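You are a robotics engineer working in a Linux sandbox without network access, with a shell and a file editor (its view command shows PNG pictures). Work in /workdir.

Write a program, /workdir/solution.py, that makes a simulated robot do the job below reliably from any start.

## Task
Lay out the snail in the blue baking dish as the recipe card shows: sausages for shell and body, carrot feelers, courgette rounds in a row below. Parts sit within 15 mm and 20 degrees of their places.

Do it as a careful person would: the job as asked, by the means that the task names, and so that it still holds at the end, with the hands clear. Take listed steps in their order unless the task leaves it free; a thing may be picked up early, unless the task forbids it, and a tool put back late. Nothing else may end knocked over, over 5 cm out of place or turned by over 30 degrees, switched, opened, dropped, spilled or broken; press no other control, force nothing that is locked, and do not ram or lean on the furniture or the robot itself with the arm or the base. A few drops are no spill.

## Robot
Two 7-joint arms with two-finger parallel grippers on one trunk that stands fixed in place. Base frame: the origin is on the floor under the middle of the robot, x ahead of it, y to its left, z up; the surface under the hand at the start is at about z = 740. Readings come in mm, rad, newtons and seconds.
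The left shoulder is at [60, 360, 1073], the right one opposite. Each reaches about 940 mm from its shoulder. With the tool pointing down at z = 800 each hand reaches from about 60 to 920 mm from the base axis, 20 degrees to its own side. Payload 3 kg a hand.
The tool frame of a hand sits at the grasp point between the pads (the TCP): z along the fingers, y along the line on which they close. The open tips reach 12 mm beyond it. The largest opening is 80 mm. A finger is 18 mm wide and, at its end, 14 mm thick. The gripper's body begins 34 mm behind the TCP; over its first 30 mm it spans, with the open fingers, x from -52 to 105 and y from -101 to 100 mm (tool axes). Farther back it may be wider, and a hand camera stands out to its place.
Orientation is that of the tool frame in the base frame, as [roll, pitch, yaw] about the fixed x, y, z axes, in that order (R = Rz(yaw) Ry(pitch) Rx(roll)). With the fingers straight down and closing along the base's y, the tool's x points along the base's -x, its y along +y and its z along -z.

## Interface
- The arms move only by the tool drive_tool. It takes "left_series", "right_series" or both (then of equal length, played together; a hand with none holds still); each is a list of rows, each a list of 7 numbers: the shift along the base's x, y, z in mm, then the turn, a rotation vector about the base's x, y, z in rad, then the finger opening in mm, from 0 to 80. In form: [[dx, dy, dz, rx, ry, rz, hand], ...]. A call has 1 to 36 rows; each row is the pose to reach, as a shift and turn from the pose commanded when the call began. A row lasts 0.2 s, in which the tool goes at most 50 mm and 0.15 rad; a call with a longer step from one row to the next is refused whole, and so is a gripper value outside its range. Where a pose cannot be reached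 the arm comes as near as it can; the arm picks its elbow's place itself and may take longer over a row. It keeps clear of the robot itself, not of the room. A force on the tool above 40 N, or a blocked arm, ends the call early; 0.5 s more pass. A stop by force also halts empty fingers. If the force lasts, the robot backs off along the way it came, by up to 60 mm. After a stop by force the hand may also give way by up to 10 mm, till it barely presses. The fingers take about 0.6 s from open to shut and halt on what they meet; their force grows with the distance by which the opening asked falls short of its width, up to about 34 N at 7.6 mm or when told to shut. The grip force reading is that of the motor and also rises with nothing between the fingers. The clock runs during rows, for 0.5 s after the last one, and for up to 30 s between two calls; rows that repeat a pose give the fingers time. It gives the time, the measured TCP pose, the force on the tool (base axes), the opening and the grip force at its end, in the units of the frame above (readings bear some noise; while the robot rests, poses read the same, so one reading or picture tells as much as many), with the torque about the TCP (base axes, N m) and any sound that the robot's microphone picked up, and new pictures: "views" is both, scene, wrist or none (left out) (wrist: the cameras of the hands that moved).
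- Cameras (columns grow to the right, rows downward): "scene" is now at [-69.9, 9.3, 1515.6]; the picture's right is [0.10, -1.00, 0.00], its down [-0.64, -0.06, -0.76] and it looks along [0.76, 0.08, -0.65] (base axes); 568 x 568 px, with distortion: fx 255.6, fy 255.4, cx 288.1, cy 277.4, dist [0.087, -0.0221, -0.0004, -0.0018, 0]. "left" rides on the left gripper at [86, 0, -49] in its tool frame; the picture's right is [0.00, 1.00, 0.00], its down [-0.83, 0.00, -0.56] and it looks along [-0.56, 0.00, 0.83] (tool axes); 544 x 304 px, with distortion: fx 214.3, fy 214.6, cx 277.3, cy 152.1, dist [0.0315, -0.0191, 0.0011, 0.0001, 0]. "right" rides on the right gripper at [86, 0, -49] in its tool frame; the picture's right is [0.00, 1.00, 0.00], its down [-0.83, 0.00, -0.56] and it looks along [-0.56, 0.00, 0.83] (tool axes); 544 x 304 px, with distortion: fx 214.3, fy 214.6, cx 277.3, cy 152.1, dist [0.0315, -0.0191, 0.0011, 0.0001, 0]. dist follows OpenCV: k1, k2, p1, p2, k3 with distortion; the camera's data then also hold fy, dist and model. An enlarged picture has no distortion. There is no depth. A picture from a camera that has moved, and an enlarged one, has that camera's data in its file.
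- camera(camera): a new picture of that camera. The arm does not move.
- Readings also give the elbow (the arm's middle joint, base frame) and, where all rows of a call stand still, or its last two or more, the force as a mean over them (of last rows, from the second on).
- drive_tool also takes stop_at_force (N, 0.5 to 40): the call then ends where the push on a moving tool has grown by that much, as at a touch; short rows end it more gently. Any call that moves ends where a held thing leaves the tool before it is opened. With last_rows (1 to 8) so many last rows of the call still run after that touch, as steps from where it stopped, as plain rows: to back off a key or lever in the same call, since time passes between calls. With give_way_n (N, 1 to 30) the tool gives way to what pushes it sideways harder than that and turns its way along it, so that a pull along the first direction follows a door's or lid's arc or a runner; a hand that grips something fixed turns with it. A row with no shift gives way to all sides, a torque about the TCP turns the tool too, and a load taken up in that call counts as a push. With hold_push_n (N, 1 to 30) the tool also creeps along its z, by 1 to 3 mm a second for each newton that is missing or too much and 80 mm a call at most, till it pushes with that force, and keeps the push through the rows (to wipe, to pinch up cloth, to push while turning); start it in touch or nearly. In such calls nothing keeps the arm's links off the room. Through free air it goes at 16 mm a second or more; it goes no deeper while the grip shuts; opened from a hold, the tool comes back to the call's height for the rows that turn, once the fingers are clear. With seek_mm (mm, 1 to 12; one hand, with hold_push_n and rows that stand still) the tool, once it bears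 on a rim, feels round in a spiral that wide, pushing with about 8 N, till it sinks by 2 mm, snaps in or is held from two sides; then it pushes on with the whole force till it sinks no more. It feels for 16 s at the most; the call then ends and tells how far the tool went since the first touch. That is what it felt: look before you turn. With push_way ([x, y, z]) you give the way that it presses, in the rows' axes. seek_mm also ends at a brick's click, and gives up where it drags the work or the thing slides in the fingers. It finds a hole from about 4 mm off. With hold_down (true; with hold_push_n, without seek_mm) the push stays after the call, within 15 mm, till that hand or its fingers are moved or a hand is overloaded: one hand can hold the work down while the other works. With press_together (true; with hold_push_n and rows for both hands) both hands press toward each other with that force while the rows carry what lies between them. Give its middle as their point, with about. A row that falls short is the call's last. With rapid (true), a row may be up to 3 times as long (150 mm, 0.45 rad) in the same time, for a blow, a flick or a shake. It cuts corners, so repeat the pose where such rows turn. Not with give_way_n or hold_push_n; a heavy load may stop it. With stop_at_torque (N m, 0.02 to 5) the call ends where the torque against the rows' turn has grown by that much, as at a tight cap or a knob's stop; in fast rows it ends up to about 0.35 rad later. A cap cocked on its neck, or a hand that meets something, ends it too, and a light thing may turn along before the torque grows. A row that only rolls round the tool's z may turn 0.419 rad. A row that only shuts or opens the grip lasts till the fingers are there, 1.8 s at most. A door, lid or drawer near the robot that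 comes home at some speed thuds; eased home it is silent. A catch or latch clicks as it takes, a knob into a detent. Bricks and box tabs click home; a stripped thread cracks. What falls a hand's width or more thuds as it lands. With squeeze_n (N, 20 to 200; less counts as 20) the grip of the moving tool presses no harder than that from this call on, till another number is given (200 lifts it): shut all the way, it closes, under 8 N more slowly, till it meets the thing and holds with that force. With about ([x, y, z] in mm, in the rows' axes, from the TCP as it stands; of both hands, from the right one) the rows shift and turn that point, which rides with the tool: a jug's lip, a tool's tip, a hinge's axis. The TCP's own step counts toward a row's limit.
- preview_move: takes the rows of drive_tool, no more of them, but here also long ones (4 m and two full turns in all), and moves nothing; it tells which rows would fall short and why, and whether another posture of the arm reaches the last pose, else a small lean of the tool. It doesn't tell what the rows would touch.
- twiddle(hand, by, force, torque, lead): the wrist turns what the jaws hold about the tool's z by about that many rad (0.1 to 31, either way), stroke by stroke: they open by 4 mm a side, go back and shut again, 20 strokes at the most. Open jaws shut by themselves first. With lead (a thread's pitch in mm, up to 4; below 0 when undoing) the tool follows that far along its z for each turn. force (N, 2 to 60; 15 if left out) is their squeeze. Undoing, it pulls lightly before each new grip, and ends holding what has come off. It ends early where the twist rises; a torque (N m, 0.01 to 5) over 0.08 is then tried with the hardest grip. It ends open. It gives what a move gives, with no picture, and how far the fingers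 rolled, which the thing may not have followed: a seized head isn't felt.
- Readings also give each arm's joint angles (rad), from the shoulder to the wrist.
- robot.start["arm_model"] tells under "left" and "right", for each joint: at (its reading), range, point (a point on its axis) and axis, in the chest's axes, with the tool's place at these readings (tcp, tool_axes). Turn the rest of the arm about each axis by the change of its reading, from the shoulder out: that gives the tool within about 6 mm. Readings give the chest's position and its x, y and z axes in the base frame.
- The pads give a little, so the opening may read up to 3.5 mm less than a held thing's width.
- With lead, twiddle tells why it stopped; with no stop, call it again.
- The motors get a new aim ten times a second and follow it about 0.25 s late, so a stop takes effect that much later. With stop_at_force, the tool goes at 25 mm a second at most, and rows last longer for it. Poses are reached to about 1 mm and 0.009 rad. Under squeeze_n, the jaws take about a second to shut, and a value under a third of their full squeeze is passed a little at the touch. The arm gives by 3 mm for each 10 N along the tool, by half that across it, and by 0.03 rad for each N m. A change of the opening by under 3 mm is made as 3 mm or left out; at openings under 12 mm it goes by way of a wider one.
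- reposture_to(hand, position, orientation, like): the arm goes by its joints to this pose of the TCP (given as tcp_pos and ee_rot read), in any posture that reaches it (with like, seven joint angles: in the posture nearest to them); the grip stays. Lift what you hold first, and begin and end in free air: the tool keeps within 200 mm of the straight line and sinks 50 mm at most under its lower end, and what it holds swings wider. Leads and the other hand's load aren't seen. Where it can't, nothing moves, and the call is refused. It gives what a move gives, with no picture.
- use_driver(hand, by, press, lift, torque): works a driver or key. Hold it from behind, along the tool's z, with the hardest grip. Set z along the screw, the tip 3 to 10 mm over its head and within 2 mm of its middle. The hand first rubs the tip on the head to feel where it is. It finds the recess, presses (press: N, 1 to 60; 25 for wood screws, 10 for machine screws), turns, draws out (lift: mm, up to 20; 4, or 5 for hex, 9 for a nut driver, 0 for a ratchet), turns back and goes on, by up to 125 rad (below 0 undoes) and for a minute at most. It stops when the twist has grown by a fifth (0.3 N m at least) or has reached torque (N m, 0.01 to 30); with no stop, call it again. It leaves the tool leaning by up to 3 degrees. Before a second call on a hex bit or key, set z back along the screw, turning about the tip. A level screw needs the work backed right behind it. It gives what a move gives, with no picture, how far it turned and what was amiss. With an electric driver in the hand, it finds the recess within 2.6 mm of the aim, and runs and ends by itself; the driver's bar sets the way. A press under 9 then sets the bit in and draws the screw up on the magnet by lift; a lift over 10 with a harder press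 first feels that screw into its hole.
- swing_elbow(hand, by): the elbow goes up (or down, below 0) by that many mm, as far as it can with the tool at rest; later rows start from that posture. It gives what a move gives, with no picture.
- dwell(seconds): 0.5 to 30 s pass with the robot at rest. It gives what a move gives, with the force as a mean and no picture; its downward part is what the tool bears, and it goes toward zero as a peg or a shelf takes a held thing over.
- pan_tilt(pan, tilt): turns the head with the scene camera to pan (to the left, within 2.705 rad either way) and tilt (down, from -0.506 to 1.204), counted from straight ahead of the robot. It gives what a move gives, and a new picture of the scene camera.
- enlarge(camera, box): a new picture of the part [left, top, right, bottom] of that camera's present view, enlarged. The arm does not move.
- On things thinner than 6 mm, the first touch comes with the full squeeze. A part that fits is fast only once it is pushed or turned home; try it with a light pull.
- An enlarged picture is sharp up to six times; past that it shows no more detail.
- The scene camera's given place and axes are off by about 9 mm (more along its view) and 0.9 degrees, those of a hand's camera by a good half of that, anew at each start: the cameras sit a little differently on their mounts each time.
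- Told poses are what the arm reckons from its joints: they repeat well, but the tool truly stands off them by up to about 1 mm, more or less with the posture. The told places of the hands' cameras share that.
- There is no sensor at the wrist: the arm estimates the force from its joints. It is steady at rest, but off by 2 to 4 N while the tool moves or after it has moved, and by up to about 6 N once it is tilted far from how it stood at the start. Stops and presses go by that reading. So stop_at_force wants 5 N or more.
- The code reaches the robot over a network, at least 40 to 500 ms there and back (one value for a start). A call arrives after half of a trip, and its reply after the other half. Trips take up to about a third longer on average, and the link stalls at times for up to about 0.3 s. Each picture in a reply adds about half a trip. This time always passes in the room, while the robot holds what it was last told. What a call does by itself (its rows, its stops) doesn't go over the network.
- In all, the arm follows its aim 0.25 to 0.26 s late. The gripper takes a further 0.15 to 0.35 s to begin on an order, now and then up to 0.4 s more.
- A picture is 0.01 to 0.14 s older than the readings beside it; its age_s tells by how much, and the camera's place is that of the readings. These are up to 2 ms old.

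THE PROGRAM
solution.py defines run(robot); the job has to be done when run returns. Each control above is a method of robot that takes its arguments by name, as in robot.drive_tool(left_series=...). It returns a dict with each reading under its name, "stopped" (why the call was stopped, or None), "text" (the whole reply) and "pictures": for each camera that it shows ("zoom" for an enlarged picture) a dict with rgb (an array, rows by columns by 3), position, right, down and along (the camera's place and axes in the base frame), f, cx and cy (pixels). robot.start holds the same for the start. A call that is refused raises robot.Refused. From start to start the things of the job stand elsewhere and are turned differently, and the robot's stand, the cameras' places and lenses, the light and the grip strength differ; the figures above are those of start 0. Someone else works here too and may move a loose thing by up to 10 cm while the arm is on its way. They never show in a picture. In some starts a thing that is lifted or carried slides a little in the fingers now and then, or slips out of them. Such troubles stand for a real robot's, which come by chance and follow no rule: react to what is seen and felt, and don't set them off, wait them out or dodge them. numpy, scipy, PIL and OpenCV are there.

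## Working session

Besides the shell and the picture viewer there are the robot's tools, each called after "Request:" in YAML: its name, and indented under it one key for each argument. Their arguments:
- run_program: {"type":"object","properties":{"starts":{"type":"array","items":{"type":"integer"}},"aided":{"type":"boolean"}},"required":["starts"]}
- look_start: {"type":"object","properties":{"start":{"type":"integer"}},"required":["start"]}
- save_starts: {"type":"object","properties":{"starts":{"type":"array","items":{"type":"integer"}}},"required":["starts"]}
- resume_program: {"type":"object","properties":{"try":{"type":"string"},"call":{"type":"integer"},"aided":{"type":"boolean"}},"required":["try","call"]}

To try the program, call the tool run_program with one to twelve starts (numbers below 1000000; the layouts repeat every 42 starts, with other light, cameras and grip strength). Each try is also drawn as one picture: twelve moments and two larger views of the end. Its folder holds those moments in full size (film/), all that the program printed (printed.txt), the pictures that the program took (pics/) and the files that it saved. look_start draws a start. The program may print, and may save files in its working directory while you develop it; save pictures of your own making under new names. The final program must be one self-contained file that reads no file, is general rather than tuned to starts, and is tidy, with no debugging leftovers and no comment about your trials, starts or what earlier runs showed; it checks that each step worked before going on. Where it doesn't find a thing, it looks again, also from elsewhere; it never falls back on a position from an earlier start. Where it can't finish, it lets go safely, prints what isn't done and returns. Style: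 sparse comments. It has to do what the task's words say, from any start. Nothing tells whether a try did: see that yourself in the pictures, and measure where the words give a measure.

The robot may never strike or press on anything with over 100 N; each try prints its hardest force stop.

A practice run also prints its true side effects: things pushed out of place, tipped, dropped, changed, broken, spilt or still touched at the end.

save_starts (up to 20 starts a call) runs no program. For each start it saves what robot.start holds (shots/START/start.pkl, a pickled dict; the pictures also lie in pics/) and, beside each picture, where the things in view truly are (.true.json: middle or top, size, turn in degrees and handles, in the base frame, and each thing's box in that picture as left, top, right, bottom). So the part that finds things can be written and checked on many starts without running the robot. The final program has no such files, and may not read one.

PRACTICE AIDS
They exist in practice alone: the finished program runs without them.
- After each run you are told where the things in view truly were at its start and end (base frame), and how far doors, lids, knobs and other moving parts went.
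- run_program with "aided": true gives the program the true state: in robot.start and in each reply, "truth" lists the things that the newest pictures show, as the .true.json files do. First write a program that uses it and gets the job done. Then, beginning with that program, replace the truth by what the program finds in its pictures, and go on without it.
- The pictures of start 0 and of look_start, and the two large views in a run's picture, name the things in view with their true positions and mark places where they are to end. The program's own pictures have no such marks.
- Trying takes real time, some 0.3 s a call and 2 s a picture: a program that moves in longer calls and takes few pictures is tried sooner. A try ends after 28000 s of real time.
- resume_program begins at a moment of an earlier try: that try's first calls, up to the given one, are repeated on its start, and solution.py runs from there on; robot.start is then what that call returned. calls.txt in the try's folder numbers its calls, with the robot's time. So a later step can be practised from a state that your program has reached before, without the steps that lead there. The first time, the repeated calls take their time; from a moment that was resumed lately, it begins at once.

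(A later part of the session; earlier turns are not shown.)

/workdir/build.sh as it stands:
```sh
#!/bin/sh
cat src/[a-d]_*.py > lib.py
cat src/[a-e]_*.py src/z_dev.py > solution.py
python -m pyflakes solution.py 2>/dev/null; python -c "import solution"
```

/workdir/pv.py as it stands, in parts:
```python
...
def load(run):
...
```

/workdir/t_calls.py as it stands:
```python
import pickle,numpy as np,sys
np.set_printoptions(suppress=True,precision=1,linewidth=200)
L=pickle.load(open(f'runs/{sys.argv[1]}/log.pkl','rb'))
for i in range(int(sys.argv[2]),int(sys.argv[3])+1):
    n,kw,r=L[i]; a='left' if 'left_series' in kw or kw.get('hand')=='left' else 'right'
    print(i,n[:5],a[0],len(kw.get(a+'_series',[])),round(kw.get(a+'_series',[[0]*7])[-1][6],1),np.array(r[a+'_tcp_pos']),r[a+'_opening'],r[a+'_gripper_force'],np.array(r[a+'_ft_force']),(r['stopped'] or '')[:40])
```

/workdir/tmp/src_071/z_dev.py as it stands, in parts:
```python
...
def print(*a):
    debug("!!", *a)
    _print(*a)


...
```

View /workdir/tmp/b.png

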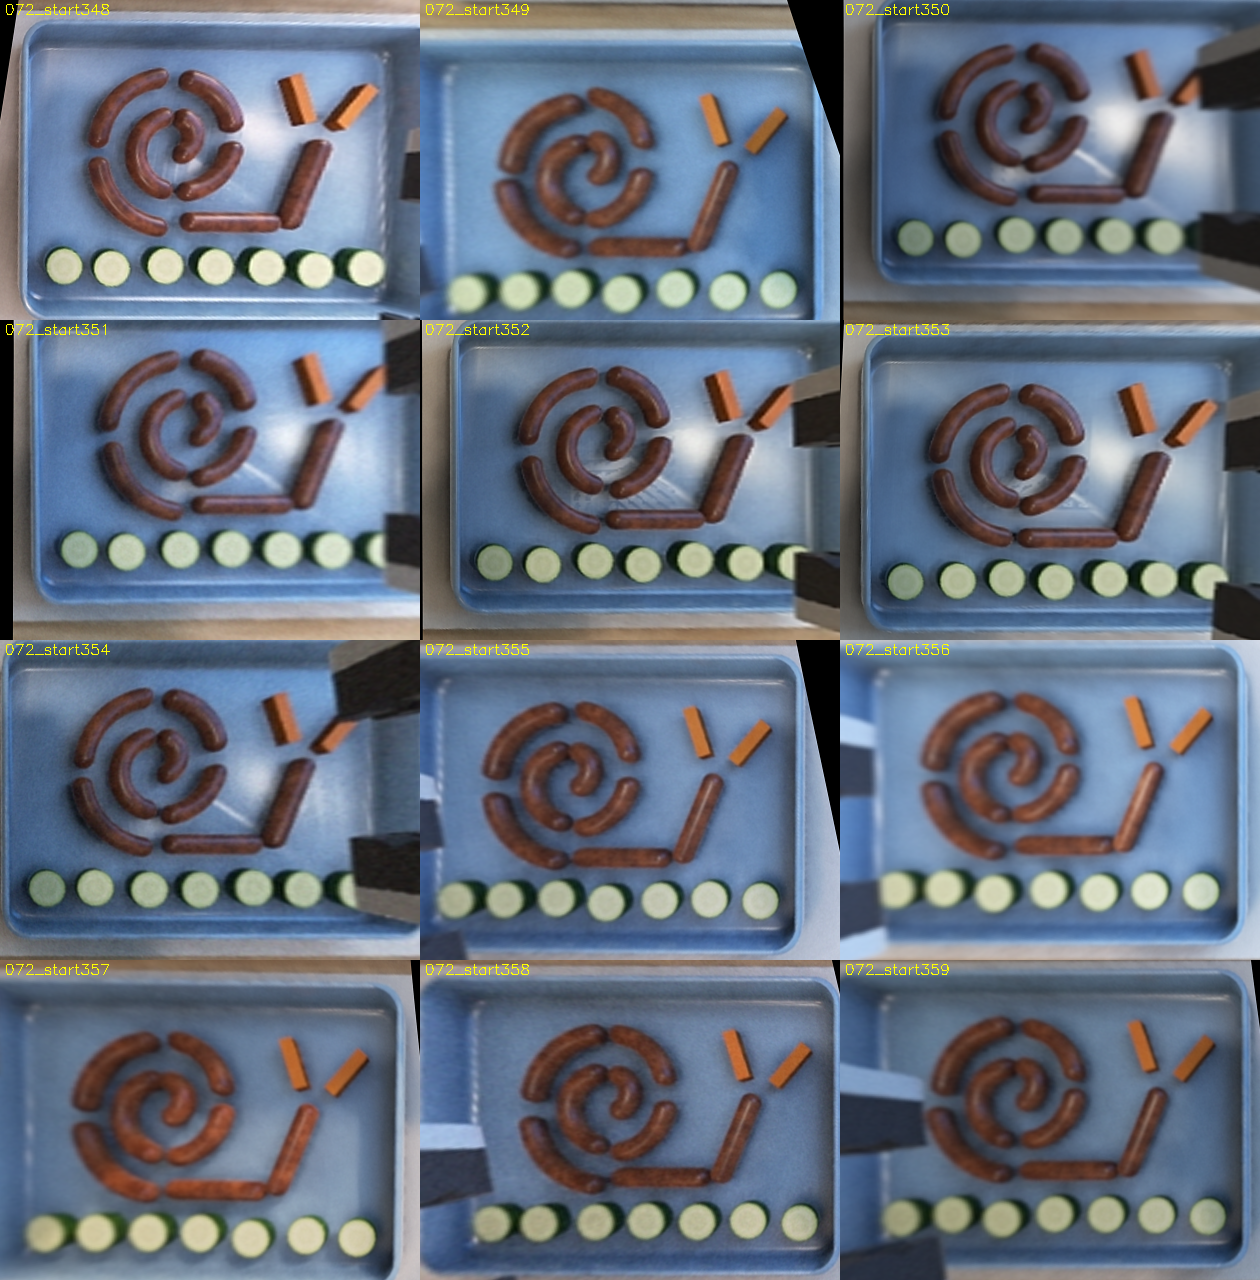

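View /workdir/runs/072_start349/film.png

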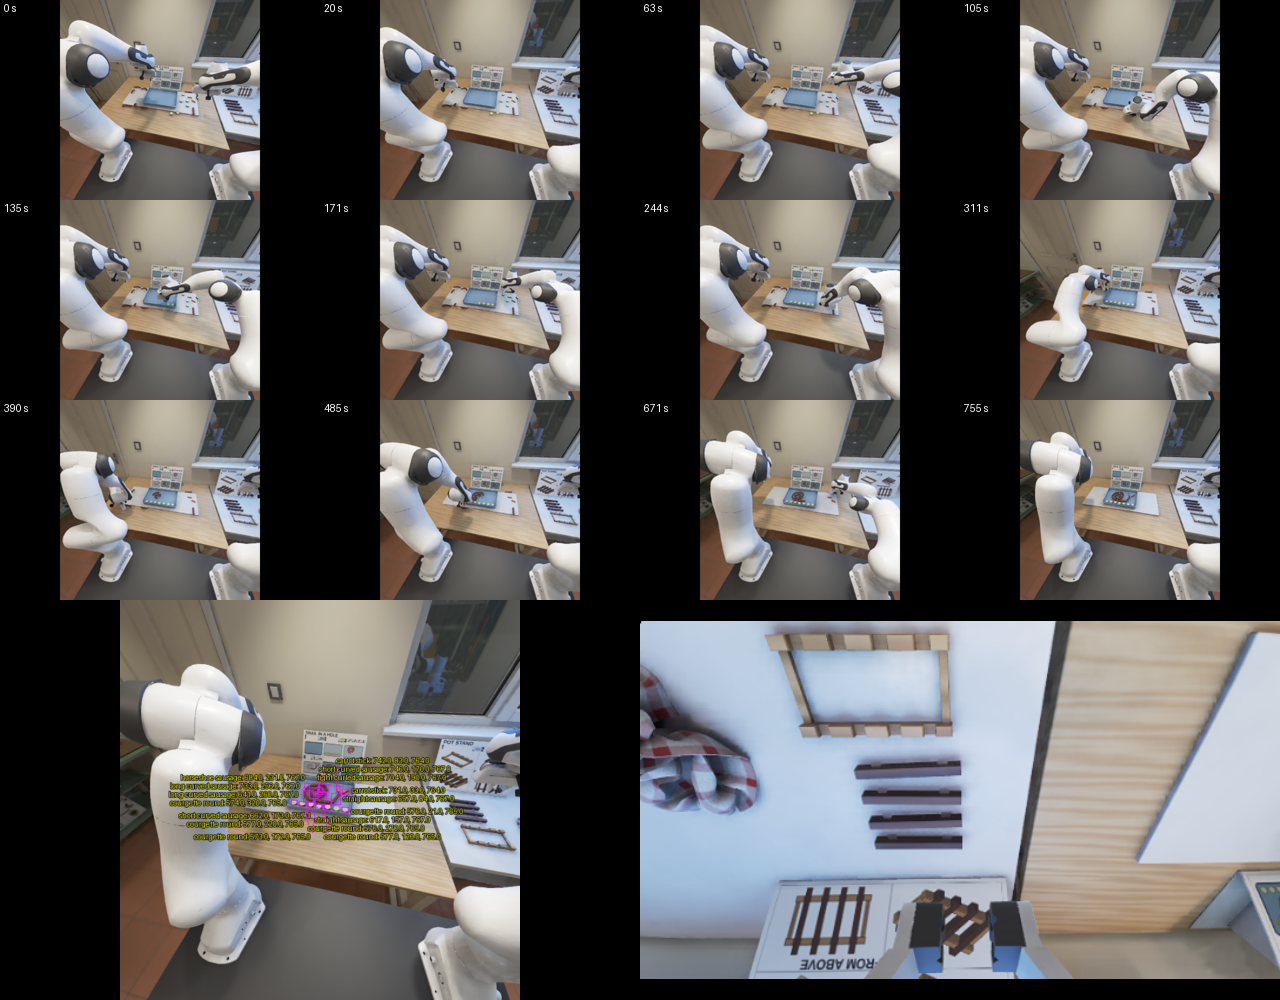

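```bash
cd /workdir && ls -ld --time-style=full-iso runs/072_start3*/ runs/072_start348/solution.py runs/072_start3*/film.png | awk '{print $7,$9}' | cut -c1-8,19- ; ls runs/072_start349/pics | head -4; cat runs/072_start349/pics/$(ls runs/072_start349/pics | grep json | sed -n 5p); echo; awk '{d=$2-p; p=$2; printf "%s:%.1f ", $1, d}' runs/072_start349/calls.txt; echo; sed -n 40,110p src/c_arm.py; cat src/z_dev.py
```

```text
05:33:20 runs/072_start348/
00:00:00 runs/072_start348/film.png
05:22:35 runs/072_start348/solution.py
05:35:57 runs/072_start349/
00:00:00 runs/072_start349/film.png
05:32:55 runs/072_start350/
00:00:00 runs/072_start350/film.png
05:33:47 runs/072_start351/
00:00:00 runs/072_start351/film.png
05:33:55 runs/072_start352/
00:00:00 runs/072_start352/film.png
05:32:55 runs/072_start353/
00:00:00 runs/072_start353/film.png
05:32:38 runs/072_start354/
00:00:00 runs/072_start354/film.png
05:31:56 runs/072_start355/
00:00:00 runs/072_start355/film.png
05:35:19 runs/072_start356/
00:00:00 runs/072_start356/film.png
05:32:22 runs/072_start357/
00:00:00 runs/072_start357/film.png
05:34:09 runs/072_start358/
00:00:00 runs/072_start358/film.png
05:35:31 runs/072_start359/
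00:00:00 runs/072_start359/film.png
000_left.json
000_left.png
000_right.json
000_right.png
{"position": [593.9, 126.0, 979.4], "right": [-0.801, 0.5987, 0.0023], "down": [0.4952, 0.6605, 0.5645], "along": [0.3364, 0.4532, -0.8255], "f": 214.3, "cx": 277.3, "cy": 152.1, "fy": 214.6, "dist": [0.0315, -0.0191, 0.0011, 0.0001, 0], "model": "radial", "age_s": 0.041}
1:2.4 2:3.2 3:0.2 4:3.6 5:2.6 6:3.8 7:4.4 8:2.2 9:3.2 10:4.6 11:5.6 12:1.4 13:5.3 14:2.6 15:3.8 16:4.0 17:2.4 18:3.2 19:4.5 20:20.8 21:3.3 22:1.5 23:4.1 24:3.0 25:1.5 26:1.5 27:3.5 28:3.2 29:1.4 30:6.2 31:2.0 32:3.0 33:1.4 34:1.5 35:3.6 36:3.1 37:1.6 38:5.9 39:1.5 40:3.0 41:1.4 42:1.5 43:3.5 44:3.1 45:1.7 46:5.3 47:4.2 48:3.0 49:1.7 50:1.6 51:4.8 52:3.1 53:1.5 54:4.2 55:3.1 56:1.4 57:1.5 58:6.3 59:0.9 60:5.1 61:3.1 62:3.4 63:1.4 64:5.8 65:4.5 66:3.0 67:1.4 68:1.5 69:3.3 70:3.9 71:3.3 72:1.5 73:6.9 74:3.0 75:1.3 76:1.5 77:4.5 78:5.5 79:3.3 80:1.4 81:4.2 82:3.2 83:1.7 84:1.5 85:4.7 86:2.6 87:3.9 88:3.6 89:5.3 90:2.6 91:3.8 92:5.7 93:3.1 94:3.2 95:1.5 96:4.5 97:1.7 98:3.0 99:1.3 100:1.5 101:2.8 102:3.1 103:1.4 104:4.2 105:3.0 106:1.5 107:1.6 108:4.1 109:3.1 110:1.5 111:5.3 112:1.5 113:3.0 114:1.5 115:1.5 116:4.8 117:3.2 118:1.4 119:3.9 120:3.0 121:1.3 122:1.6 123:4.1 124:3.1 125:1.4 126:6.0 127:3.0 128:1.5 129:1.5 130:3.4 131:3.0 132:1.5 133:4.7 134:3.2 135:1.4 136:1.6 137:4.1 138:3.0 139:1.5 140:5.5 141:3.0 142:1.5 143:1.6 144:2.4 145:3.1 146:1.4 147:5.6 148:0.9 149:3.0 150:1.5 151:1.5 152:23.5 153:3.1 154:1.4 155:1.2 156:0.9 157:1.6 158:2.8 159:3.2 160:3.2 161:3.6 162:3.3 163:1.5 164:7.2 165:3.0 166:1.4 167:1.5 168:5.7 169:3.2 170:3.2 171:3.0 172:3.0 173:1.4 174:3.3 175:3.0 176:1.4 177:1.5 178:5.0 179:2.6 180:3.8 181:3.6 182:5.9 183:2.8 184:4.6 185:5.1 186:3.0 187:1.4 188:4.4 189:3.0 190:1.4 191:1.5 192:35.0 193:3.0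 194:1.4 195:6.3 196:1.1 197:1.6 198:5.7 199:2.8 200:3.2 201:3.2 202:3.6 203:3.1 204:1.5 205:4.3 206:3.0 207:1.4 208:1.5 209:5.9 210:3.3 211:1.4 212:4.6 213:3.1 214:1.4 215:1.5 216:3.5 217:3.1 218:1.4 219:4.7 220:3.0 221:1.4 222:1.5 223:5.2 224:2.0 225:2.6 226:3.8 227:4.7 228:3.4 229:2.6 230:3.9 231:4.5 

    def slack(self, p, R):
        """How far a pose is inside the limits of the arm's stretch and of the wrist's roll."""
        way = p - 207 * R[..., 2] - self.shoulder
        stretch = np.hypot(dot(way, R[..., 2]), norm(np.cross(way, R[..., 2])) - 88)
        return np.minimum(719.4 - stretch, 150 * (2.58 - abs(self.angles(p, R)[2])))

    def overreach(self, p, R):
        """How far the tool points outward of the forearm, which makes the wrist flip over."""
        way = (p - 207 * R[..., 2] - self.shoulder) * (1, 1, 0)
        return np.arcsin(dot(R[..., 2], unit(way))) - (norm(way) - 345) / 520

    def path(self, *poses):
        """Rows, as places and orientations, on straight lines from the first pose through the others."""
        keys = [np.r_[p, np.hstack(self.angles(p, R)[:2])] for p, R in poses]
        rows = [keys[0][None]]
        for a, b in zip(keys, keys[1:]):
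            count = max(norm(b[:3] - a[:3]) / 34, (norm(b[3:6] - a[3:6]) + abs(b[6] - a[6])) / 0.11)
            rows.append(np.linspace(a, b, int(count + 0.99) + 1)[1:])
        rows = np.vstack(rows)
        return rows[:, :3], tool_frame(rows[:, 6], rows[:, 3:6])

    def follow(self, places, frames, look=False, **options):
        """Drive through the rows; gives the reason of an early stop, or None."""
        rows = list(zip(places, frames))
        gripping = not self.load and abs(self.opening - self.grip) > 3 and len(rows) > 1
        rows = rows[1:] + rows[-1:] * max(1, gripping * (7 - len(rows)))
        while rows:
            base_p = self.aim_p + 0.3 * (self.p - self.aim_p)
            base_R = rot(0.3 * rotvec(self.R @ self.aim_R.T)) @ self.aim_R
            series = []
            while rows and len(series) < 36 and not (series and norm(np.array(series[-1][3:6])) > 2.3):
                self.aim_p, self.aim_R = rows.pop(0)
                series.append(np.r_[self.aim_p - base_p, rotvec(self.aim_R @ base_R.T), self.grip].tolist())
            views = "wrist" if look and not rows else "none"
            reply = self.robot.drive_tool(**{self.name + "_series": series}, views=views, **options)
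            self.read(reply)
            if reply["stopped"] or not self.at(self.aim_p, self.aim_R):
                self.aim_p, self.aim_R = self.p, self.R
                self.tangled |= not reply["stopped"]
                return reply["stopped"] or "it fell short"
        if look:
            self.see(reply)
        return None

    def see(self, reply=None):
        if self.name not in (reply or {}).get("pictures", {}):
            reply = self.robot.camera(camera=self.name)
        self.view = View(reply["pictures"][self.name], self.camera, (self.p, self.R, self.opening))
        return self.view

    def move(self, *poses, **options):
        return self.follow(*self.path((self.aim_p, self.aim_R), *poses), **options)

        self.grip = float(np.clip(opening, 0, 80))
        for _ in range(3):
            before = self.opening
            self.move(squeeze_n=20)
            holding = not self.grip and self.squeeze > 8
            if holding or abs(self.opening - self.grip) < 2 or abs(self.opening - before) < 0.5:
                break

    def pinch(self, width):
        """Grip lightly, by asking for a little less than the thing's width."""
        for short in (5.5, 8.5, 11.5):
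            self.set_grip(width - short)
            if self.squeeze > 6:
                break

    @property


# ---- dev recorder
import pickle as _pk, time as _time, traceback as _tb
np.set_printoptions(suppress=True, precision=1, linewidth=200)
_lines, _recs = [], []


def debug(*a):
    _lines.append(f"[{len(_recs[-1].log) - 1 if _recs else 0}] " + " ".join(str(x) for x in a))


_print = print


def print(*a):
    debug("!!", *a)
    _print(*a)


class _Rec:
    def __init__(s, robot):
        s.r, s.start, s.Refused, s.log = robot, robot.start, robot.Refused, []
        s.keep("start", {}, robot.start)

    def keep(s, name, kw, rep):
        rep = dict(rep)
        rep["pictures"] = {k: dict(c, rgb=cv2.imencode(".png", c["rgb"])[1]) for k, c in (rep.get("pictures") or {}).items()}
        s.log.append((name, kw, rep))

    def __getattr__(s, name):
        def call(**kw):
            rep = getattr(s.r, name)(**kw)
            s.keep(name, kw, rep)
            return rep
        return call


_run = run


def run(robot):
    rec = _Rec(robot)
    _recs.append(rec)
    del _lines[:]
    t0, c0 = _time.time(), _time.process_time()
    try:
        _run(rec)
    except Exception:
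        print(_tb.format_exc())
    finally:
        debug(f"real {_time.time() - t0:.0f} s, cpu {_time.process_time() - c0:.0f} s")
        _pk.dump(rec.log, open("log.pkl", "wb"))
        open("debug.txt", "w").write("\n".join(_lines) + "\n")
```

```bash
cd /workdir && ./build.sh && grep -c debug solution.py
```

```text
26
```

Request:
run_program:
  starts: [349,359,360,361,362,363,364,365,366,367]

```text
start 349: the program ran to its end; ended at 713 s after 212 calls; force stops 1, the hardest at 40 N; side effects: none; picture: runs/073_start349/film.png
truly, at the start (base frame, mm): tight curled sausage middle [501.0, 437.0, 761.0], turned 19.0 degrees; horseshoe sausage middle [800.0, 426.0, 761.0], turned -97.0 degrees; short curved sausage middle [486.0, 330.0, 749.0], turned 90.0 degrees; short curved sausage middle [723.0, 566.0, 761.0], turned -9.0 degrees; long curved sausage middle [817.0, 539.0, 761.0], turned -86.0 degrees; long curved sausage middle [482.0, 528.0, 749.0], turned -80.0 degrees; straight sausage middle [540.0, -204.0, 761.0], turned 179.0 degrees; straight sausage middle [863.0, -166.0, 749.0], turned -83.0 degrees; carrot stick middle [689.0, -217.0, 758.0], turned -121.0 degrees; carrot stick middle [747.0, -176.0, 758.0], turned 90.0 degrees; courgette round middle [783.0, -96.0, 759.0], turned -107.0 degrees; courgette round middle [680.0, -146.0, 759.0], turned -102.0 degrees; courgette round middle [760.0, -267.0, 756.0], turned 158.0 degrees; courgette round middle [664.0, -75.0, 759.0], turned -9.0 degrees; courgette round middle [494.0, -45.0, 756.0], turned -96.0 degrees; courgette round middle [605.0, -147.0, 759.0], turned 160.0 degrees
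truly, at the end (base frame, mm): tight curled sausage middle [698.0, 192.0, 767.0], turned 178.0 degrees; horseshoe sausage middle [686.0, 233.0, 767.0], turned 0.0 degrees; short curved sausage middle [667.0, 166.0, 767.0], turned 135.0 degrees; short curved sausage middle [740.0, 172.0, 767.0], turned -134.0 degrees; long curved sausage middle [735.0, 258.0, 767.0], turned -44.0 degrees; long curved sausage middle [639.0, 260.0, 767.0], turned 45.0 degrees; straight sausage middle [619.0, 157.0, 767.0], turned 90.0 degrees; straight sausage middle [658.0, 84.0, 767.0], turned -22.0 degrees; carrot stick middle [731.0, 32.0, 764.0], turned 140.0 degrees; carrot stick middle [742.0, 83.0, 764.0], turned -162.0 degrees; courgette round middle [576.0, 219.0, 765.0], turned -28.0 degrees; courgette round middle [576.0, 269.0, 765.0], turned 143.0 degrees; courgette round middle [574.0, 320.0, 765.0], turned -164.0 degrees; courgette round middle [573.0, 121.0, 765.0], turned -133.0 degrees; courgette round middle [576.0, 20.0, 765.0], turned -71.0 degrees; courgette round middle [577.0, 170.0, 765.0], turned -119.0 degrees
Every part of the snail is in its place.

start 359: the program ran to its end; ended at 822 s after 249 calls; force stops 0; side effects: none; picture: runs/073_start359/film.png
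truly, at the start (base frame, mm): tight curled sausage middle [456.0, 331.0, 749.0], turned 94.0 degrees; horseshoe sausage middle [740.0, 275.0, 761.0], turned 0.0 degrees; short curved sausage middle [604.0, 387.0, 761.0], turned -88.0 degrees; short curved sausage middle [846.0, 414.0, 758.0], turned 40.0 degrees; long curved sausage middle [696.0, 378.0, 761.0], turned -19.0 degrees; long curved sausage middle [515.0, 467.0, 754.0], turned -163.0 degrees; straight sausage middle [514.0, -335.0, 761.0], turned -106.0 degrees; straight sausage middle [723.0, -373.0, 761.0], turned -143.0 degrees; carrot stick middle [856.0, -374.0, 754.0], turned 2.0 degrees; carrot stick middle [784.0, -245.0, 758.0], turned -90.0 degrees; courgette round middle [735.0, -225.0, 759.0], turned -90.0 degrees; courgette round middle [735.0, -297.0, 759.0], turned -40.0 degrees; courgette round middle [670.0, -225.0, 759.0], turned 10.0 degrees; courgette round middle [857.0, -288.0, 753.0], turned 150.0 degrees; courgette round middle [606.0, -299.0, 759.0], turned 110.0 degrees; courgette round middle [463.0, -162.0, 747.0], turned -107.0 degrees
truly, at the end (base frame, mm): tight curled sausage middle [707.0, 44.0, 767.0], turned 180.0 degrees; horseshoe sausage middle [686.0, 85.0, 767.0], turned -5.0 degrees; short curved sausage middle [745.0, 19.0, 767.0], turned -136.0 degrees; short curved sausage middle [669.0, 20.0, 767.0], turned 137.0 degrees; long curved sausage middle [736.0, 108.0, 767.0], turned -44.0 degrees; long curved sausage middle [641.0, 113.0, 767.0], turned 45.0 degrees; straight sausage middle [618.0, 6.0, 767.0], turned -90.0 degrees; straight sausage middle [658.0, -66.0, 767.0], turned 158.0 degrees; carrot stick middle [732.0, -118.0, 764.0], turned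 -41.0 degrees; carrot stick middle [743.0, -66.0, 764.0], turned 18.0 degrees; courgette round middle [576.0, 21.0, 765.0], turned 18.0 degrees; courgette round middle [574.0, 120.0, 765.0], turned 97.0 degrees; courgette round middle [577.0, -31.0, 765.0], turned 122.0 degrees; courgette round middle [574.0, 170.0, 765.0], turned 104.0 degrees; courgette round middle [577.0, 69.0, 765.0], turned -179.0 degrees; courgette round middle [573.0, -78.0, 765.0], turned -151.0 degrees
Every part of the snail is in its place.

start 360: the program ran to its end; ended at 714 s after 237 calls; force stops 0; side effects: none; picture: runs/073_start360/film.png
truly, at the start (base frame, mm): tight curled sausage middle [578.0, 312.0, 761.0], turned -70.0 degrees; horseshoe sausage middle [799.0, 385.0, 761.0], turned -141.0 degrees; short curved sausage middle [670.0, 406.0, 761.0], turned -31.0 degrees; short curved sausage middle [726.0, 493.0, 761.0], turned -97.0 degrees; long curved sausage middle [903.0, 390.0, 753.0], turned -95.0 degrees; long curved sausage middle [532.0, 439.0, 758.0], turned -162.0 degrees; straight sausage middle [599.0, -307.0, 761.0], turned 11.0 degrees; straight sausage middle [790.0, -322.0, 761.0], turned 0.0 degrees; carrot stick middle [841.0, -201.0, 758.0], turned 138.0 degrees; carrot stick middle [701.0, -355.0, 758.0], turned 94.0 degrees; courgette round middle [783.0, -375.0, 753.0], turned -165.0 degrees; courgette round middle [851.0, -370.0, 754.0], turned -3.0 degrees; courgette round middle [793.0, -267.0, 759.0], turned -110.0 degrees; courgette round middle [718.0, -275.0, 759.0], turned -22.0 degrees; courgette round middle [532.0, -91.0, 753.0], turned 66.0 degrees; courgette round middle [602.0, -162.0, 759.0],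 turned -97.0 degrees
truly, at the end (base frame, mm): tight curled sausage middle [749.0, 92.0, 767.0], turned -178.0 degrees; horseshoe sausage middle [737.0, 134.0, 767.0], turned -1.0 degrees; short curved sausage middle [792.0, 72.0, 767.0], turned -135.0 degrees; short curved sausage middle [717.0, 66.0, 767.0], turned 136.0 degrees; long curved sausage middle [689.0, 162.0, 767.0], turned 45.0 degrees; long curved sausage middle [786.0, 156.0, 767.0], turned -44.0 degrees; straight sausage middle [669.0, 58.0, 767.0], turned 90.0 degrees; straight sausage middle [708.0, -16.0, 767.0], turned -22.0 degrees; carrot stick middle [792.0, -16.0, 764.0], turned -162.0 degrees; carrot stick middle [782.0, -67.0, 764.0], turned -40.0 degrees; courgette round middle [625.0, 170.0, 765.0], turned 37.0 degrees; courgette round middle [624.0, 220.0, 765.0], turned -58.0 degrees; courgette round middle [627.0, 121.0, 765.0], turned -83.0 degrees; courgette round middle [626.0, 70.0, 765.0], turned 163.0 degrees; courgette round middle [625.0, -29.0, 765.0], turned 94.0 degrees; courgette round middle [625.0, -80.0, 765.0], turned 9.0 degrees
Trouble: the fingers didn't shut on the long.
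Every part of the snail is in its place.

start 361: the program ran to its end; ended at 562 s after 180 calls; force stops 0; side effects: none; picture: runs/073_start361/film.png
truly, at the start (base frame, mm): tight curled sausage middle [469.0, 100.0, 749.0], turned -96.0 degrees; horseshoe sausage middle [705.0, 244.0, 761.0], turned -67.0 degrees; short curved sausage middle [540.0, 276.0, 761.0], turned -27.0 degrees; short curved sausage middle [713.0, 384.0, 761.0], turned -168.0 degrees; long curved sausage middle [838.0, 350.0, 761.0], turned 86.0 degrees; long curved sausage middle [536.0, 375.0, 761.0], turned -77.0 degrees; straight sausage middle [545.0, -368.0, 761.0], turned -53.0 degrees; straight sausage middle [740.0, -422.0, 761.0], turned 0.0 degrees; carrot stick middle [814.0, -481.0, 746.0], turned 165.0 degrees; carrot stick middle [684.0, -377.0, 758.0], turned -30.0 degrees; courgette round middle [680.0, -277.0, 759.0], turned 99.0 degrees; courgette round middle [734.0, -468.0, 755.0], turned -101.0 degrees; courgette round middle [847.0, -324.0, 756.0], turned -13.0 degrees; courgette round middle [848.0, -411.0, 756.0], turned 4.0 degrees; courgette round middle [494.0, -21.0, 756.0], turned 88.0 degrees; courgette round middle [446.0, -182.0, 747.0], turned 52.0 degrees
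truly, at the end (base frame, mm): tight curled sausage middle [705.0, -6.0, 767.0], turned -179.0 degrees; horseshoe sausage middle [689.0, 34.0, 767.0], turned 1.0 degrees; short curved sausage middle [743.0, -31.0, 767.0], turned -136.0 degrees; short curved sausage middle [666.0, -30.0, 767.0], turned 135.0 degrees; long curved sausage middle [739.0, 59.0, 767.0], turned -45.0 degrees; long curved sausage middle [638.0, 60.0, 767.0], turned 44.0 degrees; straight sausage middle [620.0, -43.0, 767.0], turned -90.0 degrees; straight sausage middle [659.0, -116.0, 767.0], turned -22.0 degrees; carrot stick middle [734.0, -168.0, 764.0], turned 139.0 degrees; carrot stick middle [742.0, -116.0, 764.0], turned -162.0 degrees; courgette round middle [578.0, -29.0, 765.0], turned -101.0 degrees; courgette round middle [577.0, 20.0, 765.0], turned -135.0 degrees; courgette round middle [578.0, 69.0, 765.0], turned 105.0 degrees; courgette round middle [576.0, 120.0, 765.0], turned -28.0 degrees; courgette round middle [575.0, -130.0, 765.0], turned 148.0 degrees; courgette round middle [577.0, -80.0, 765.0], turned 77.0 degrees
Every part of the snail is in its place.

start 362: the program ran to its end; ended at 953 s after 300 calls; force stops 0; side effects: none; picture: runs/073_start362/film.png
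truly, at the start (base frame, mm): tight curled sausage middle [511.0, 358.0, 749.0], turned 126.0 degrees; horseshoe sausage middle [790.0, 325.0, 761.0], turned 0.0 degrees; short curved sausage middle [508.0, 162.0, 749.0], turned 149.0 degrees; short curved sausage middle [760.0, 437.0, 761.0], turned 151.0 degrees; long curved sausage middle [899.0, 427.0, 755.0], turned -91.0 degrees; long curved sausage middle [585.0, 469.0, 761.0], turned -27.0 degrees; straight sausage middle [570.0, -300.0, 761.0], turned 26.0 degrees; straight sausage middle [823.0, -343.0, 761.0], turned 131.0 degrees; carrot stick middle [897.0, -225.0, 756.0], turned 141.0 degrees; carrot stick middle [850.0, -252.0, 758.0], turned -90.0 degrees; courgette round middle [780.0, -163.0, 759.0], turned -60.0 degrees; courgette round middle [785.0, -247.0, 759.0], turned -40.0 degrees; courgette round middle [713.0, -158.0, 759.0], turned -110.0 degrees; courgette round middle [746.0, -372.0, 754.0], turned 37.0 degrees; courgette round middle [491.0, -180.0, 747.0], turned 156.0 degrees; courgette round middle [680.0, -358.0, 759.0], turned -47.0 degrees
truly, at the end (base frame, mm): tight curled sausage middle [753.0, 93.0, 767.0], turned 180.0 degrees; horseshoe sausage middle [738.0, 135.0, 767.0], turned 2.0 degrees; short curved sausage middle [715.0, 68.0, 767.0], turned 136.0 degrees; short curved sausage middle [792.0, 71.0, 767.0], turned -134.0 degrees; long curved sausage middle [690.0, 162.0, 767.0], turned 46.0 degrees; long curved sausage middle [789.0, 159.0, 767.0], turned -45.0 degrees; straight sausage middle [669.0, 57.0, 767.0], turned 90.0 degrees; straight sausage middle [708.0, -15.0, 767.0], turned -22.0 degrees; carrot stick middle [778.0, -72.0, 764.0], turned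 139.0 degrees; carrot stick middle [791.0, -15.0, 764.0], turned -162.0 degrees; courgette round middle [627.0, 21.0, 765.0], turned 87.0 degrees; courgette round middle [626.0, 119.0, 765.0], turned -33.0 degrees; courgette round middle [625.0, -80.0, 765.0], turned 5.0 degrees; courgette round middle [625.0, 220.0, 765.0], turned -12.0 degrees; courgette round middle [627.0, 70.0, 765.0], turned -11.0 degrees; courgette round middle [623.0, 172.0, 765.0], turned 60.0 degrees
Every part of the snail is in its place.

start 363: the program ran to its end; ended at 581 s after 187 calls; force stops 0; side effects: none; picture: runs/073_start363/film.png
truly, at the start (base frame, mm): tight curled sausage middle [578.0, 263.0, 761.0], turned -162.0 degrees; horseshoe sausage middle [790.0, 275.0, 761.0], turned 0.0 degrees; short curved sausage middle [586.0, 347.0, 761.0], turned -14.0 degrees; short curved sausage middle [828.0, 442.0, 761.0], turned -80.0 degrees; long curved sausage middle [710.0, 440.0, 761.0], turned 26.0 degrees; long curved sausage middle [675.0, 319.0, 761.0], turned 69.0 degrees; straight sausage middle [565.0, -357.0, 761.0], turned 10.0 degrees; straight sausage middle [754.0, -375.0, 761.0], turned -180.0 degrees; carrot stick middle [908.0, -291.0, 746.0], turned 96.0 degrees; carrot stick middle [878.0, -373.0, 758.0], turned -133.0 degrees; courgette round middle [785.0, -225.0, 759.0], turned -90.0 degrees; courgette round middle [820.0, -302.0, 759.0], turned -130.0 degrees; courgette round middle [720.0, -225.0, 759.0], turned 10.0 degrees; courgette round middle [725.0, -318.0, 759.0], turned 125.0 degrees; courgette round middle [543.0, -119.0, 756.0], turned 41.0 degrees; courgette round middle [655.0, -297.0, 759.0], turned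 160.0 degrees
truly, at the end (base frame, mm): tight curled sausage middle [755.0, 43.0, 767.0], turned -179.0 degrees; horseshoe sausage middle [735.0, 84.0, 767.0], turned 0.0 degrees; short curved sausage middle [796.0, 19.0, 767.0], turned -133.0 degrees; short curved sausage middle [716.0, 21.0, 767.0], turned 135.0 degrees; long curved sausage middle [689.0, 111.0, 767.0], turned 46.0 degrees; long curved sausage middle [785.0, 108.0, 767.0], turned -44.0 degrees; straight sausage middle [671.0, 7.0, 767.0], turned 90.0 degrees; straight sausage middle [709.0, -68.0, 767.0], turned 158.0 degrees; carrot stick middle [783.0, -119.0, 764.0], turned 140.0 degrees; carrot stick middle [793.0, -67.0, 764.0], turned -163.0 degrees; courgette round middle [624.0, 22.0, 765.0], turned -33.0 degrees; courgette round middle [626.0, 170.0, 765.0], turned -101.0 degrees; courgette round middle [626.0, -78.0, 765.0], turned -42.0 degrees; courgette round middle [627.0, 120.0, 765.0], turned 131.0 degrees; courgette round middle [625.0, -130.0, 765.0], turned 71.0 degrees; courgette round middle [626.0, 72.0, 765.0], turned 143.0 degrees
Every part of the snail is in its place.

start 364: the program ran to its end; ended at 589 s after 200 calls; force stops 0; side effects: none; picture: runs/073_start364/film.png
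truly, at the start (base frame, mm): tight curled sausage middle [453.0, 106.0, 749.0], turned -147.0 degrees; horseshoe sausage middle [707.0, 208.0, 761.0], turned -13.0 degrees; short curved sausage middle [484.0, 194.0, 749.0], turned -97.0 degrees; short curved sausage middle [773.0, 351.0, 761.0], turned 28.0 degrees; long curved sausage middle [854.0, 259.0, 758.0], turned 175.0 degrees; long curved sausage middle [508.0, 418.0, 749.0], turned 176.0 degrees; straight sausage middle [517.0, -414.0, 761.0], turned 157.0 degrees; straight sausage middle [758.0, -470.0, 759.0], turned -67.0 degrees; carrot stick middle [846.0, -278.0, 756.0], turned 43.0 degrees; carrot stick middle [682.0, -459.0, 758.0], turned -175.0 degrees; courgette round middle [838.0, -453.0, 759.0], turned 142.0 degrees; courgette round middle [764.0, -379.0, 759.0], turned -2.0 degrees; courgette round middle [709.0, -279.0, 759.0], turned -120.0 degrees; courgette round middle [670.0, -347.0, 759.0], turned 60.0 degrees; courgette round middle [464.0, -242.0, 747.0], turned 127.0 degrees; courgette round middle [532.0, -277.0, 759.0], turned -72.0 degrees
truly, at the end (base frame, mm): tight curled sausage middle [701.0, -8.0, 767.0], turned -180.0 degrees; horseshoe sausage middle [688.0, 35.0, 767.0], turned 1.0 degrees; short curved sausage middle [661.0, -31.0, 767.0], turned 134.0 degrees; short curved sausage middle [745.0, -28.0, 767.0], turned -134.0 degrees; long curved sausage middle [739.0, 59.0, 767.0], turned -46.0 degrees; long curved sausage middle [638.0, 59.0, 767.0], turned 45.0 degrees; straight sausage middle [620.0, -43.0, 767.0], turned -90.0 degrees; straight sausage middle [657.0, -119.0, 767.0], turned 158.0 degrees; carrot stick middle [731.0, -168.0, 764.0],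 turned -40.0 degrees; carrot stick middle [742.0, -116.0, 764.0], turned -162.0 degrees; courgette round middle [575.0, 119.0, 765.0], turned -148.0 degrees; courgette round middle [573.0, 71.0, 765.0], turned 100.0 degrees; courgette round middle [577.0, -31.0, 765.0], turned -15.0 degrees; courgette round middle [578.0, 19.0, 765.0], turned -84.0 degrees; courgette round middle [577.0, -81.0, 765.0], turned 95.0 degrees; courgette round middle [578.0, -129.0, 765.0], turned 83.0 degrees
Every part of the snail is in its place.

start 365: the program ran to its end; ended at 551 s after 185 calls; force stops 0; side effects: none; picture: runs/073_start365/film.png
truly, at the start (base frame, mm): tight curled sausage middle [486.0, 209.0, 752.0], turned 88.0 degrees; horseshoe sausage middle [787.0, 319.0, 761.0], turned 146.0 degrees; short curved sausage middle [578.0, 351.0, 761.0], turned 114.0 degrees; short curved sausage middle [667.0, 424.0, 761.0], turned 99.0 degrees; long curved sausage middle [750.0, 402.0, 761.0], turned 0.0 degrees; long curved sausage middle [465.0, 332.0, 754.0], turned 144.0 degrees; straight sausage middle [572.0, -315.0, 761.0], turned 176.0 degrees; straight sausage middle [707.0, -372.0, 758.0], turned -72.0 degrees; carrot stick middle [767.0, -371.0, 754.0], turned 149.0 degrees; carrot stick middle [839.0, -306.0, 758.0], turned 127.0 degrees; courgette round middle [704.0, -163.0, 759.0], turned 110.0 degrees; courgette round middle [741.0, -267.0, 759.0], turned -143.0 degrees; courgette round middle [826.0, -239.0, 759.0], turned -169.0 degrees; courgette round middle [670.0, -247.0, 759.0], turned 60.0 degrees; courgette round middle [563.0, -188.0, 759.0], turned -8.0 degrees; courgette round middle [605.0, -247.0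, 759.0], turned 160.0 degrees
truly, at the end (base frame, mm): tight curled sausage middle [705.0, 94.0, 767.0], turned 179.0 degrees; horseshoe sausage middle [688.0, 134.0, 767.0], turned 0.0 degrees; short curved sausage middle [743.0, 69.0, 767.0], turned -135.0 degrees; short curved sausage middle [665.0, 70.0, 767.0], turned 134.0 degrees; long curved sausage middle [735.0, 160.0, 767.0], turned -45.0 degrees; long curved sausage middle [640.0, 160.0, 767.0], turned 45.0 degrees; straight sausage middle [620.0, 58.0, 767.0], turned 90.0 degrees; straight sausage middle [658.0, -15.0, 767.0], turned -22.0 degrees; carrot stick middle [731.0, -67.0, 764.0], turned 140.0 degrees; carrot stick middle [742.0, -16.0, 764.0], turned 18.0 degrees; courgette round middle [577.0, 20.0, 765.0], turned 138.0 degrees; courgette round middle [573.0, 172.0, 765.0], turned -34.0 degrees; courgette round middle [575.0, 220.0, 765.0], turned -125.0 degrees; courgette round middle [577.0, 121.0, 765.0], turned -34.0 degrees; courgette round middle [575.0, -80.0, 765.0], turned -161.0 degrees; courgette round middle [576.0, 71.0, 765.0], turned 167.0 degrees
Every part of the snail is in its place.

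start 366: the program ran to its end; ended at 815 s after 281 calls; force stops 0; side effects: none; picture: runs/073_start366/film.png
truly, at the start (base frame, mm): tight curled sausage middle [529.0, 391.0, 754.0], turned 52.0 degrees; horseshoe sausage middle [712.0, 459.0, 757.0], turned 24.0 degrees; short curved sausage middle [493.0, 132.0, 749.0], turned 135.0 degrees; short curved sausage middle [686.0, 323.0, 761.0], turned -35.0 degrees; long curved sausage middle [880.0, 431.0, 761.0], turned -82.0 degrees; long curved sausage middle [620.0, 251.0, 761.0], turned -179.0 degrees; straight sausage middle [598.0, -379.0, 761.0], turned 145.0 degrees; straight sausage middle [834.0, -402.0, 761.0], turned -96.0 degrees; carrot stick middle [901.0, -249.0, 746.0], turned 83.0 degrees; carrot stick middle [877.0, -378.0, 758.0], turned 65.0 degrees; courgette round middle [862.0, -313.0, 759.0], turned -131.0 degrees; courgette round middle [845.0, -210.0, 759.0], turned 13.0 degrees; courgette round middle [720.0, -225.0, 759.0], turned 10.0 degrees; courgette round middle [739.0, -363.0, 759.0], turned 169.0 degrees; courgette round middle [492.0, -144.0, 747.0], turned 136.0 degrees; courgette round middle [514.0, -217.0, 747.0], turned 117.0 degrees
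truly, at the end (base frame, mm): tight curled sausage middle [750.0, 42.0, 767.0], turned 178.0 degrees; horseshoe sausage middle [738.0, 84.0, 767.0], turned 2.0 degrees; short curved sausage middle [716.0, 17.0, 767.0], turned 135.0 degrees; short curved sausage middle [793.0, 20.0, 767.0], turned -134.0 degrees; long curved sausage middle [688.0, 106.0, 767.0], turned 46.0 degrees; long curved sausage middle [786.0, 109.0, 767.0], turned -45.0 degrees; straight sausage middle [670.0, 7.0, 767.0], turned -90.0 degrees; straight sausage middle [710.0, -67.0, 767.0], turned 158.0 degrees; carrot stick middle [783.0, -119.0, 764.0], turned -40.0 degrees; carrot stick middle [793.0, -67.0, 764.0], turned 18.0 degrees; courgette round middle [627.0, 120.0, 765.0], turned 95.0 degrees; courgette round middle [624.0, 70.0, 765.0], turned 79.0 degrees; courgette round middle [626.0, -30.0, 765.0], turned 26.0 degrees; courgette round middle [625.0, 169.0, 765.0], turned -95.0 degrees; courgette round middle [627.0, -80.0, 765.0], turned 70.0 degrees; courgette round middle [627.0, 19.0, 765.0], turned -94.0 degrees
Every part of the snail is in its place.

start 367: the program ran to its end; ended at 769 s after 259 calls; force stops 0; side effects: none; picture: runs/073_start367/film.png
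truly, at the start (base frame, mm): tight curled sausage middle [606.0, 364.0, 761.0], turned 48.0 degrees; horseshoe sausage middle [797.0, 328.0, 761.0], turned 162.0 degrees; short curved sausage middle [460.0, 334.0, 749.0], turned 147.0 degrees; short curved sausage middle [696.0, 503.0, 758.0], turned -106.0 degrees; long curved sausage middle [663.0, 296.0, 761.0], turned 179.0 degrees; long curved sausage middle [601.0, 512.0, 754.0], turned 178.0 degrees; straight sausage middle [524.0, -265.0, 761.0], turned -97.0 degrees; straight sausage middle [740.0, -322.0, 761.0], turned 0.0 degrees; carrot stick middle [728.0, -169.0, 758.0], turned 164.0 degrees; carrot stick middle [675.0, -373.0, 746.0], turned -7.0 degrees; courgette round middle [849.0, -350.0, 755.0], turned -88.0 degrees; courgette round middle [741.0, -221.0, 759.0], turned 178.0 degrees; courgette round middle [817.0, -240.0, 759.0], turned 83.0 degrees; courgette round middle [670.0, -247.0, 759.0], turned 60.0 degrees; courgette round middle [486.0, -42.0, 754.0], turned 143.0 degrees; courgette round middle [605.0, -247.0, 759.0], turned 160.0 degrees
truly, at the end (base frame, mm): tight curled sausage middle [702.0, 92.0, 767.0], turned -178.0 degrees; horseshoe sausage middle [688.0, 134.0, 767.0], turned -2.0 degrees; short curved sausage middle [666.0, 68.0, 767.0], turned 136.0 degrees; short curved sausage middle [743.0, 72.0, 767.0], turned -136.0 degrees; long curved sausage middle [637.0, 158.0, 767.0], turned 45.0 degrees; long curved sausage middle [739.0, 157.0, 767.0], turned -44.0 degrees; straight sausage middle [620.0, 57.0, 767.0], turned -90.0 degrees; straight sausage middle [659.0, -16.0, 767.0], turned -22.0 degrees; carrot stick middle [743.0, -16.0, 764.0], turned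 -162.0 degrees; carrot stick middle [734.0, -67.0, 764.0], turned -39.0 degrees; courgette round middle [575.0, 220.0, 765.0], turned -122.0 degrees; courgette round middle [577.0, 70.0, 765.0], turned -103.0 degrees; courgette round middle [578.0, 120.0, 765.0], turned -101.0 degrees; courgette round middle [573.0, 22.0, 765.0], turned -15.0 degrees; courgette round middle [576.0, -81.0, 765.0], turned 169.0 degrees; courgette round middle [577.0, -31.0, 765.0], turned 162.0 degrees
Every part of the snail is in its place.
```

```bash
cd /workdir && export OMP_NUM_THREADS=1 && python - <<'E'
import pickle,numpy as np
np.set_printoptions(suppress=True,precision=1,linewidth=200)
L=pickle.load(open('runs/073_start349/log.pkl','rb'))
for i,(n,kw,r) in enumerate(L):
    if r.get('stopped') or 'hold_push_n' in kw:
        print(i,n,{k:v for k,v in kw.items() if 'series' not in k},r.get('stopped'))
E
grep -n -i drag runs/073_start349/debug.txt
```

```text
138 drive_tool {'views': 'none', 'stop_at_force': 5} stopped in row 2 (left hand): the force on the tool passed its limit at 40 N (the readings are from after the stop); the commanded pose is now the measured one
139 drive_tool {'views': 'none', 'hold_push_n': 7, 'push_way': [0, 0, -1]} None
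175 drive_tool {'views': 'none', 'stop_at_force': 5} stopped in row 2 (right hand): the force on the tool changed by as much as was asked; the commanded pose now lies on the row's line, as far along as the tool got
176 drive_tool {'views': 'none', 'hold_push_n': 7, 'push_way': [0, 0, -1]} None
194 drive_tool {'views': 'none', 'stop_at_force': 6} stopped in row 3 (right hand): the force on the tool changed by as much as was asked; the commanded pose now lies on the row's line, as far along as the tool got
23:[135]   drag short [486.5 329.8 749. ] 90 now 9.1 cost 2.0 by [-20.  60.  -0.] 0
31:[172]   drag straight [ 862.7 -165.4  749. ] 98 now 1000.0 cost 2.8 by [ 10. -70.   0.] -48
```

```bash
cd /workdir && export OMP_NUM_THREADS=1 && python t_calls.py 073_start349 134 143; python - <<'E'
import pickle,numpy as np
from scipy.spatial.transform import Rotation as Ro
np.set_printoptions(suppress=True,precision=2,linewidth=200)
L=pickle.load(open('runs/073_start349/log.pkl','rb'))
for i in range(135,142):
    n,kw,r=L[i]
    print(i,np.array(kw['left_series'])[[0,-1]].tolist() if i in(137,138) else '', r['time_s'], r['left_ee_rot'], r['left_joint angles'], r['left_elbow'], r['left_torque'])
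print(L[138][2]['text'][:900])
print(np.array(L[138][1]['left_series']))
E
sed -n 15,35p runs/073_start349/debug.txt
```

```text
134 drive l 1 23.5 [752.2 184.7 773.6] 24.0 0.1 [-1.4  0.6  1.7] 
135 drive l 4 23.5 [752.9 184.4 845.7] 24.0 0.0 [-2.2  0.4  1. ] 
136 drive l 20 22.5 [484.9 329.8 826. ] 24.0 0.1 [-1.   0.5  0.6] 
137 drive l 3 22.5 [485.9 329.6 776.8] 24.0 0.1 [-2.4  1.3  0.3] 
138 drive l 2 22.5 [485.5 329.6 770.7] 24.0 0.1 [-2.1  0.3  0.3] stopped in row 2 (left hand): the force 
139 drive l 28 22.5 [465.6 389.1 770.1] 23.6 0.1 [-1.3 -2.   7.8] 
140 drive l 2 22.5 [465.5 389.5 782. ] 24.0 0.0 [-1.3  1.  -0.4] 
141 drive l 4 22.5 [465.4 389.9 854.6] 24.0 0.0 [-1.3  0.8  1.2] 
142 drive l 10 22.5 [466.9 389.4 879.1] 24.0 0.1 [-1.6  0.1  0.5] 
143 drive l 12 22.5 [466.9 389.9 929.4] 24.0 0.2 [-1.6  0.4  1.5] 
135  430.3 [-3.142, 0.002, 1.124] [0.202, 0.782, 0.058, 1.496, -0.051, 0.866, -1.744] [333.8, 299.0, 1238.9] [0.0, -0.16, -0.05]
136  454.2 [-3.141, 0.0, -3.141] [0.475, 0.188, -0.365, 2.635, 0.206, 0.337, -0.079] [194.1, 324.0, 1369.0] [-0.04, -0.09, -0.16]
137 [[0.1511786376183295, -0.04596586122335111, -24.8791706507418, 0.0001777959851439476, 1.8666588578610319e-07, 0.0002743404556949327, 22.47678125413676], [0.1511786376183295, -0.04596586122335111, -49.8791706507418, 0.0001777959851439476, 1.8666588578610319e-07, 0.0002743404556949327, 22.47678125413676]] 457.3 [-3.141, 0.0, 3.14] [0.4, 0.356, -0.248, 2.592, 0.401, 0.222, -0.225] [238.0, 307.2, 1340.9] [-0.11, -0.15, -0.1]
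138 [[-0.15373244421704158, 0.0478358111654984, -9.119690247137783, 0.00017779614795759442, -7.603611184795264e-09, 0.0009299325903817375, 22.47678125413676], [-0.15373244421704158, 0.0478358111654984, -9.119690247137783, 0.00017779614795759442, -7.603611184795264e-09, 0.0009299325903817375, 22.47678125413676]] 458.5 [-3.141, 0.0, 3.14] [0.386, 0.374, -0.229, 2.585, 0.415, 0.209, -0.237] [242.9, 306.1, 1338.1] [-0.02, -0.17, 0.04]
139  464.9 [-3.141, 0.002, 3.14] [0.227, 0.347, -0.206, 2.646, 0.431, 0.168, -0.393] [243.0, 335.3, 1342.9] [0.06, -0.05, -0.05]
140  466.1 [-3.141, 0.0, 3.14] [0.265, 0.305, -0.253, 2.66, 0.391, 0.201, -0.361] [231.0, 334.9, 1350.0] [-0.02, -0.01, -0.17]
141  467.6 [-3.141, 0.0, 3.14] [0.405, 0.049, -0.468, 2.707, 0.058, 0.393, -0.115] [156.0, 359.1, 1385.0] [0.07, 0.05, -0.05]
time_s: 458.5
left_tcp_pos: [485.5, 329.6, 770.7]
left_ee_rot: [-3.141, 0.0, 3.14]
left_ft_force: [-2.1, 0.3, 0.3]
left_torque: [-0.02, -0.17, 0.04]
left_opening: 24.0
left_gripper_force: 0.1
left_joint angles: [0.386, 0.374, -0.229, 2.585, 0.415, 0.209, -0.237]
left_elbow: [242.9, 306.1, 1338.1]
right_tcp_pos: [589.9, -559.9, 1010.0]
right_ee_rot: [3.138, 0.001, 3.142]
right_ft_force: [0.4, 2.9, 0.2]
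right_torque: [-0.41, 0.09, 0.05]
right_opening: 50.4
right_gripper_force: 0.1
right_joint angles: [-0.293, 0.12, -0.072, 2.082, 0.016, 0.939, -0.372]
right_elbow: [173.0, -399.9, 1376.9]
left joints allow a turn about the tool's z of: [4.538, -2.793]
chest position: [0.1, -0.0, 1073.2]
chest axes: [[1.0, 0.0, -0.0001], [0.0, 1.0, 0.0], [0.0001, 0.0, 1.0]]
head pan, tilt: [0.194, 0.761]
stops so far: 1, the hardest at 40 N
stopped in row 2 (left hand): the force on the tool passed its limit
[[-0.15  0.05 -9.12  0.   -0.    0.   22.48]
 [-0.15  0.05 -9.12  0.   -0.    0.   22.48]]
[104]    aim cost 2.0 shift [-6. -2. -0.]
[107]   left takes long [816.5 538.  761. ] tilt 0 cost 1.1 direct True lean 0
[114]   left takes long [482.2 527.3 749. ] tilt 0 cost 5.2 direct False lean 0
[117]    relay costs [2.3 2.3 2.3 2.3 2.4 2.4]
[121] ('long', -85.2, -27.5, 135) try 2
[121]   left takes long [550.2 529.3 761. ] tilt 0 cost 2.1 direct True lean 0
[125]    aim cost 1.6 shift [-2.  4. -0.]
[128]   left takes short [723.1 564.6 761. ] tilt 0 cost 0.5 direct True lean 0
[135]   drag short [486.5 329.8 749. ] 90 now 9.1 cost 2.0 by [-20.  60.  -0.] 0
[144] ('short', -4.4, -0.5, -135) try 2
[144]   left takes short [468.1 385.4 749. ] tilt 0 cost 3.2 direct False lean 21
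[147]    relay costs [5.5 5.8 5.6 5.6 5.6 5.8]
[151] ('short', -4.4, -0.5, -135) try 3
[151]   left takes short [529.  446.9 761. ] tilt 0 cost 4.9 direct True lean 0
[155]    aim cost 3.8 shift [-2. -8. -0.]
[165]   right takes straight [ 539.4 -203.1  761. ] tilt 0 cost 0.5 direct True lean 0
[172]   drag straight [ 862.7 -165.4  749. ] 98 now 1000.0 cost 2.8 by [ 10. -70.   0.] -48
[182] ('straight', 85.5, -12.0, 68) try 2
[182]   right takes straight [ 872.9 -232.5  749. ] tilt 0 cost 2.0 direct True lean 14
[189]    track short [667. 167. 767.] known True 2.5 0.02
[189]   right takes carrot [ 746.2 -175.3  758.5] tilt 0 cost 0.5 direct True lean 7
```

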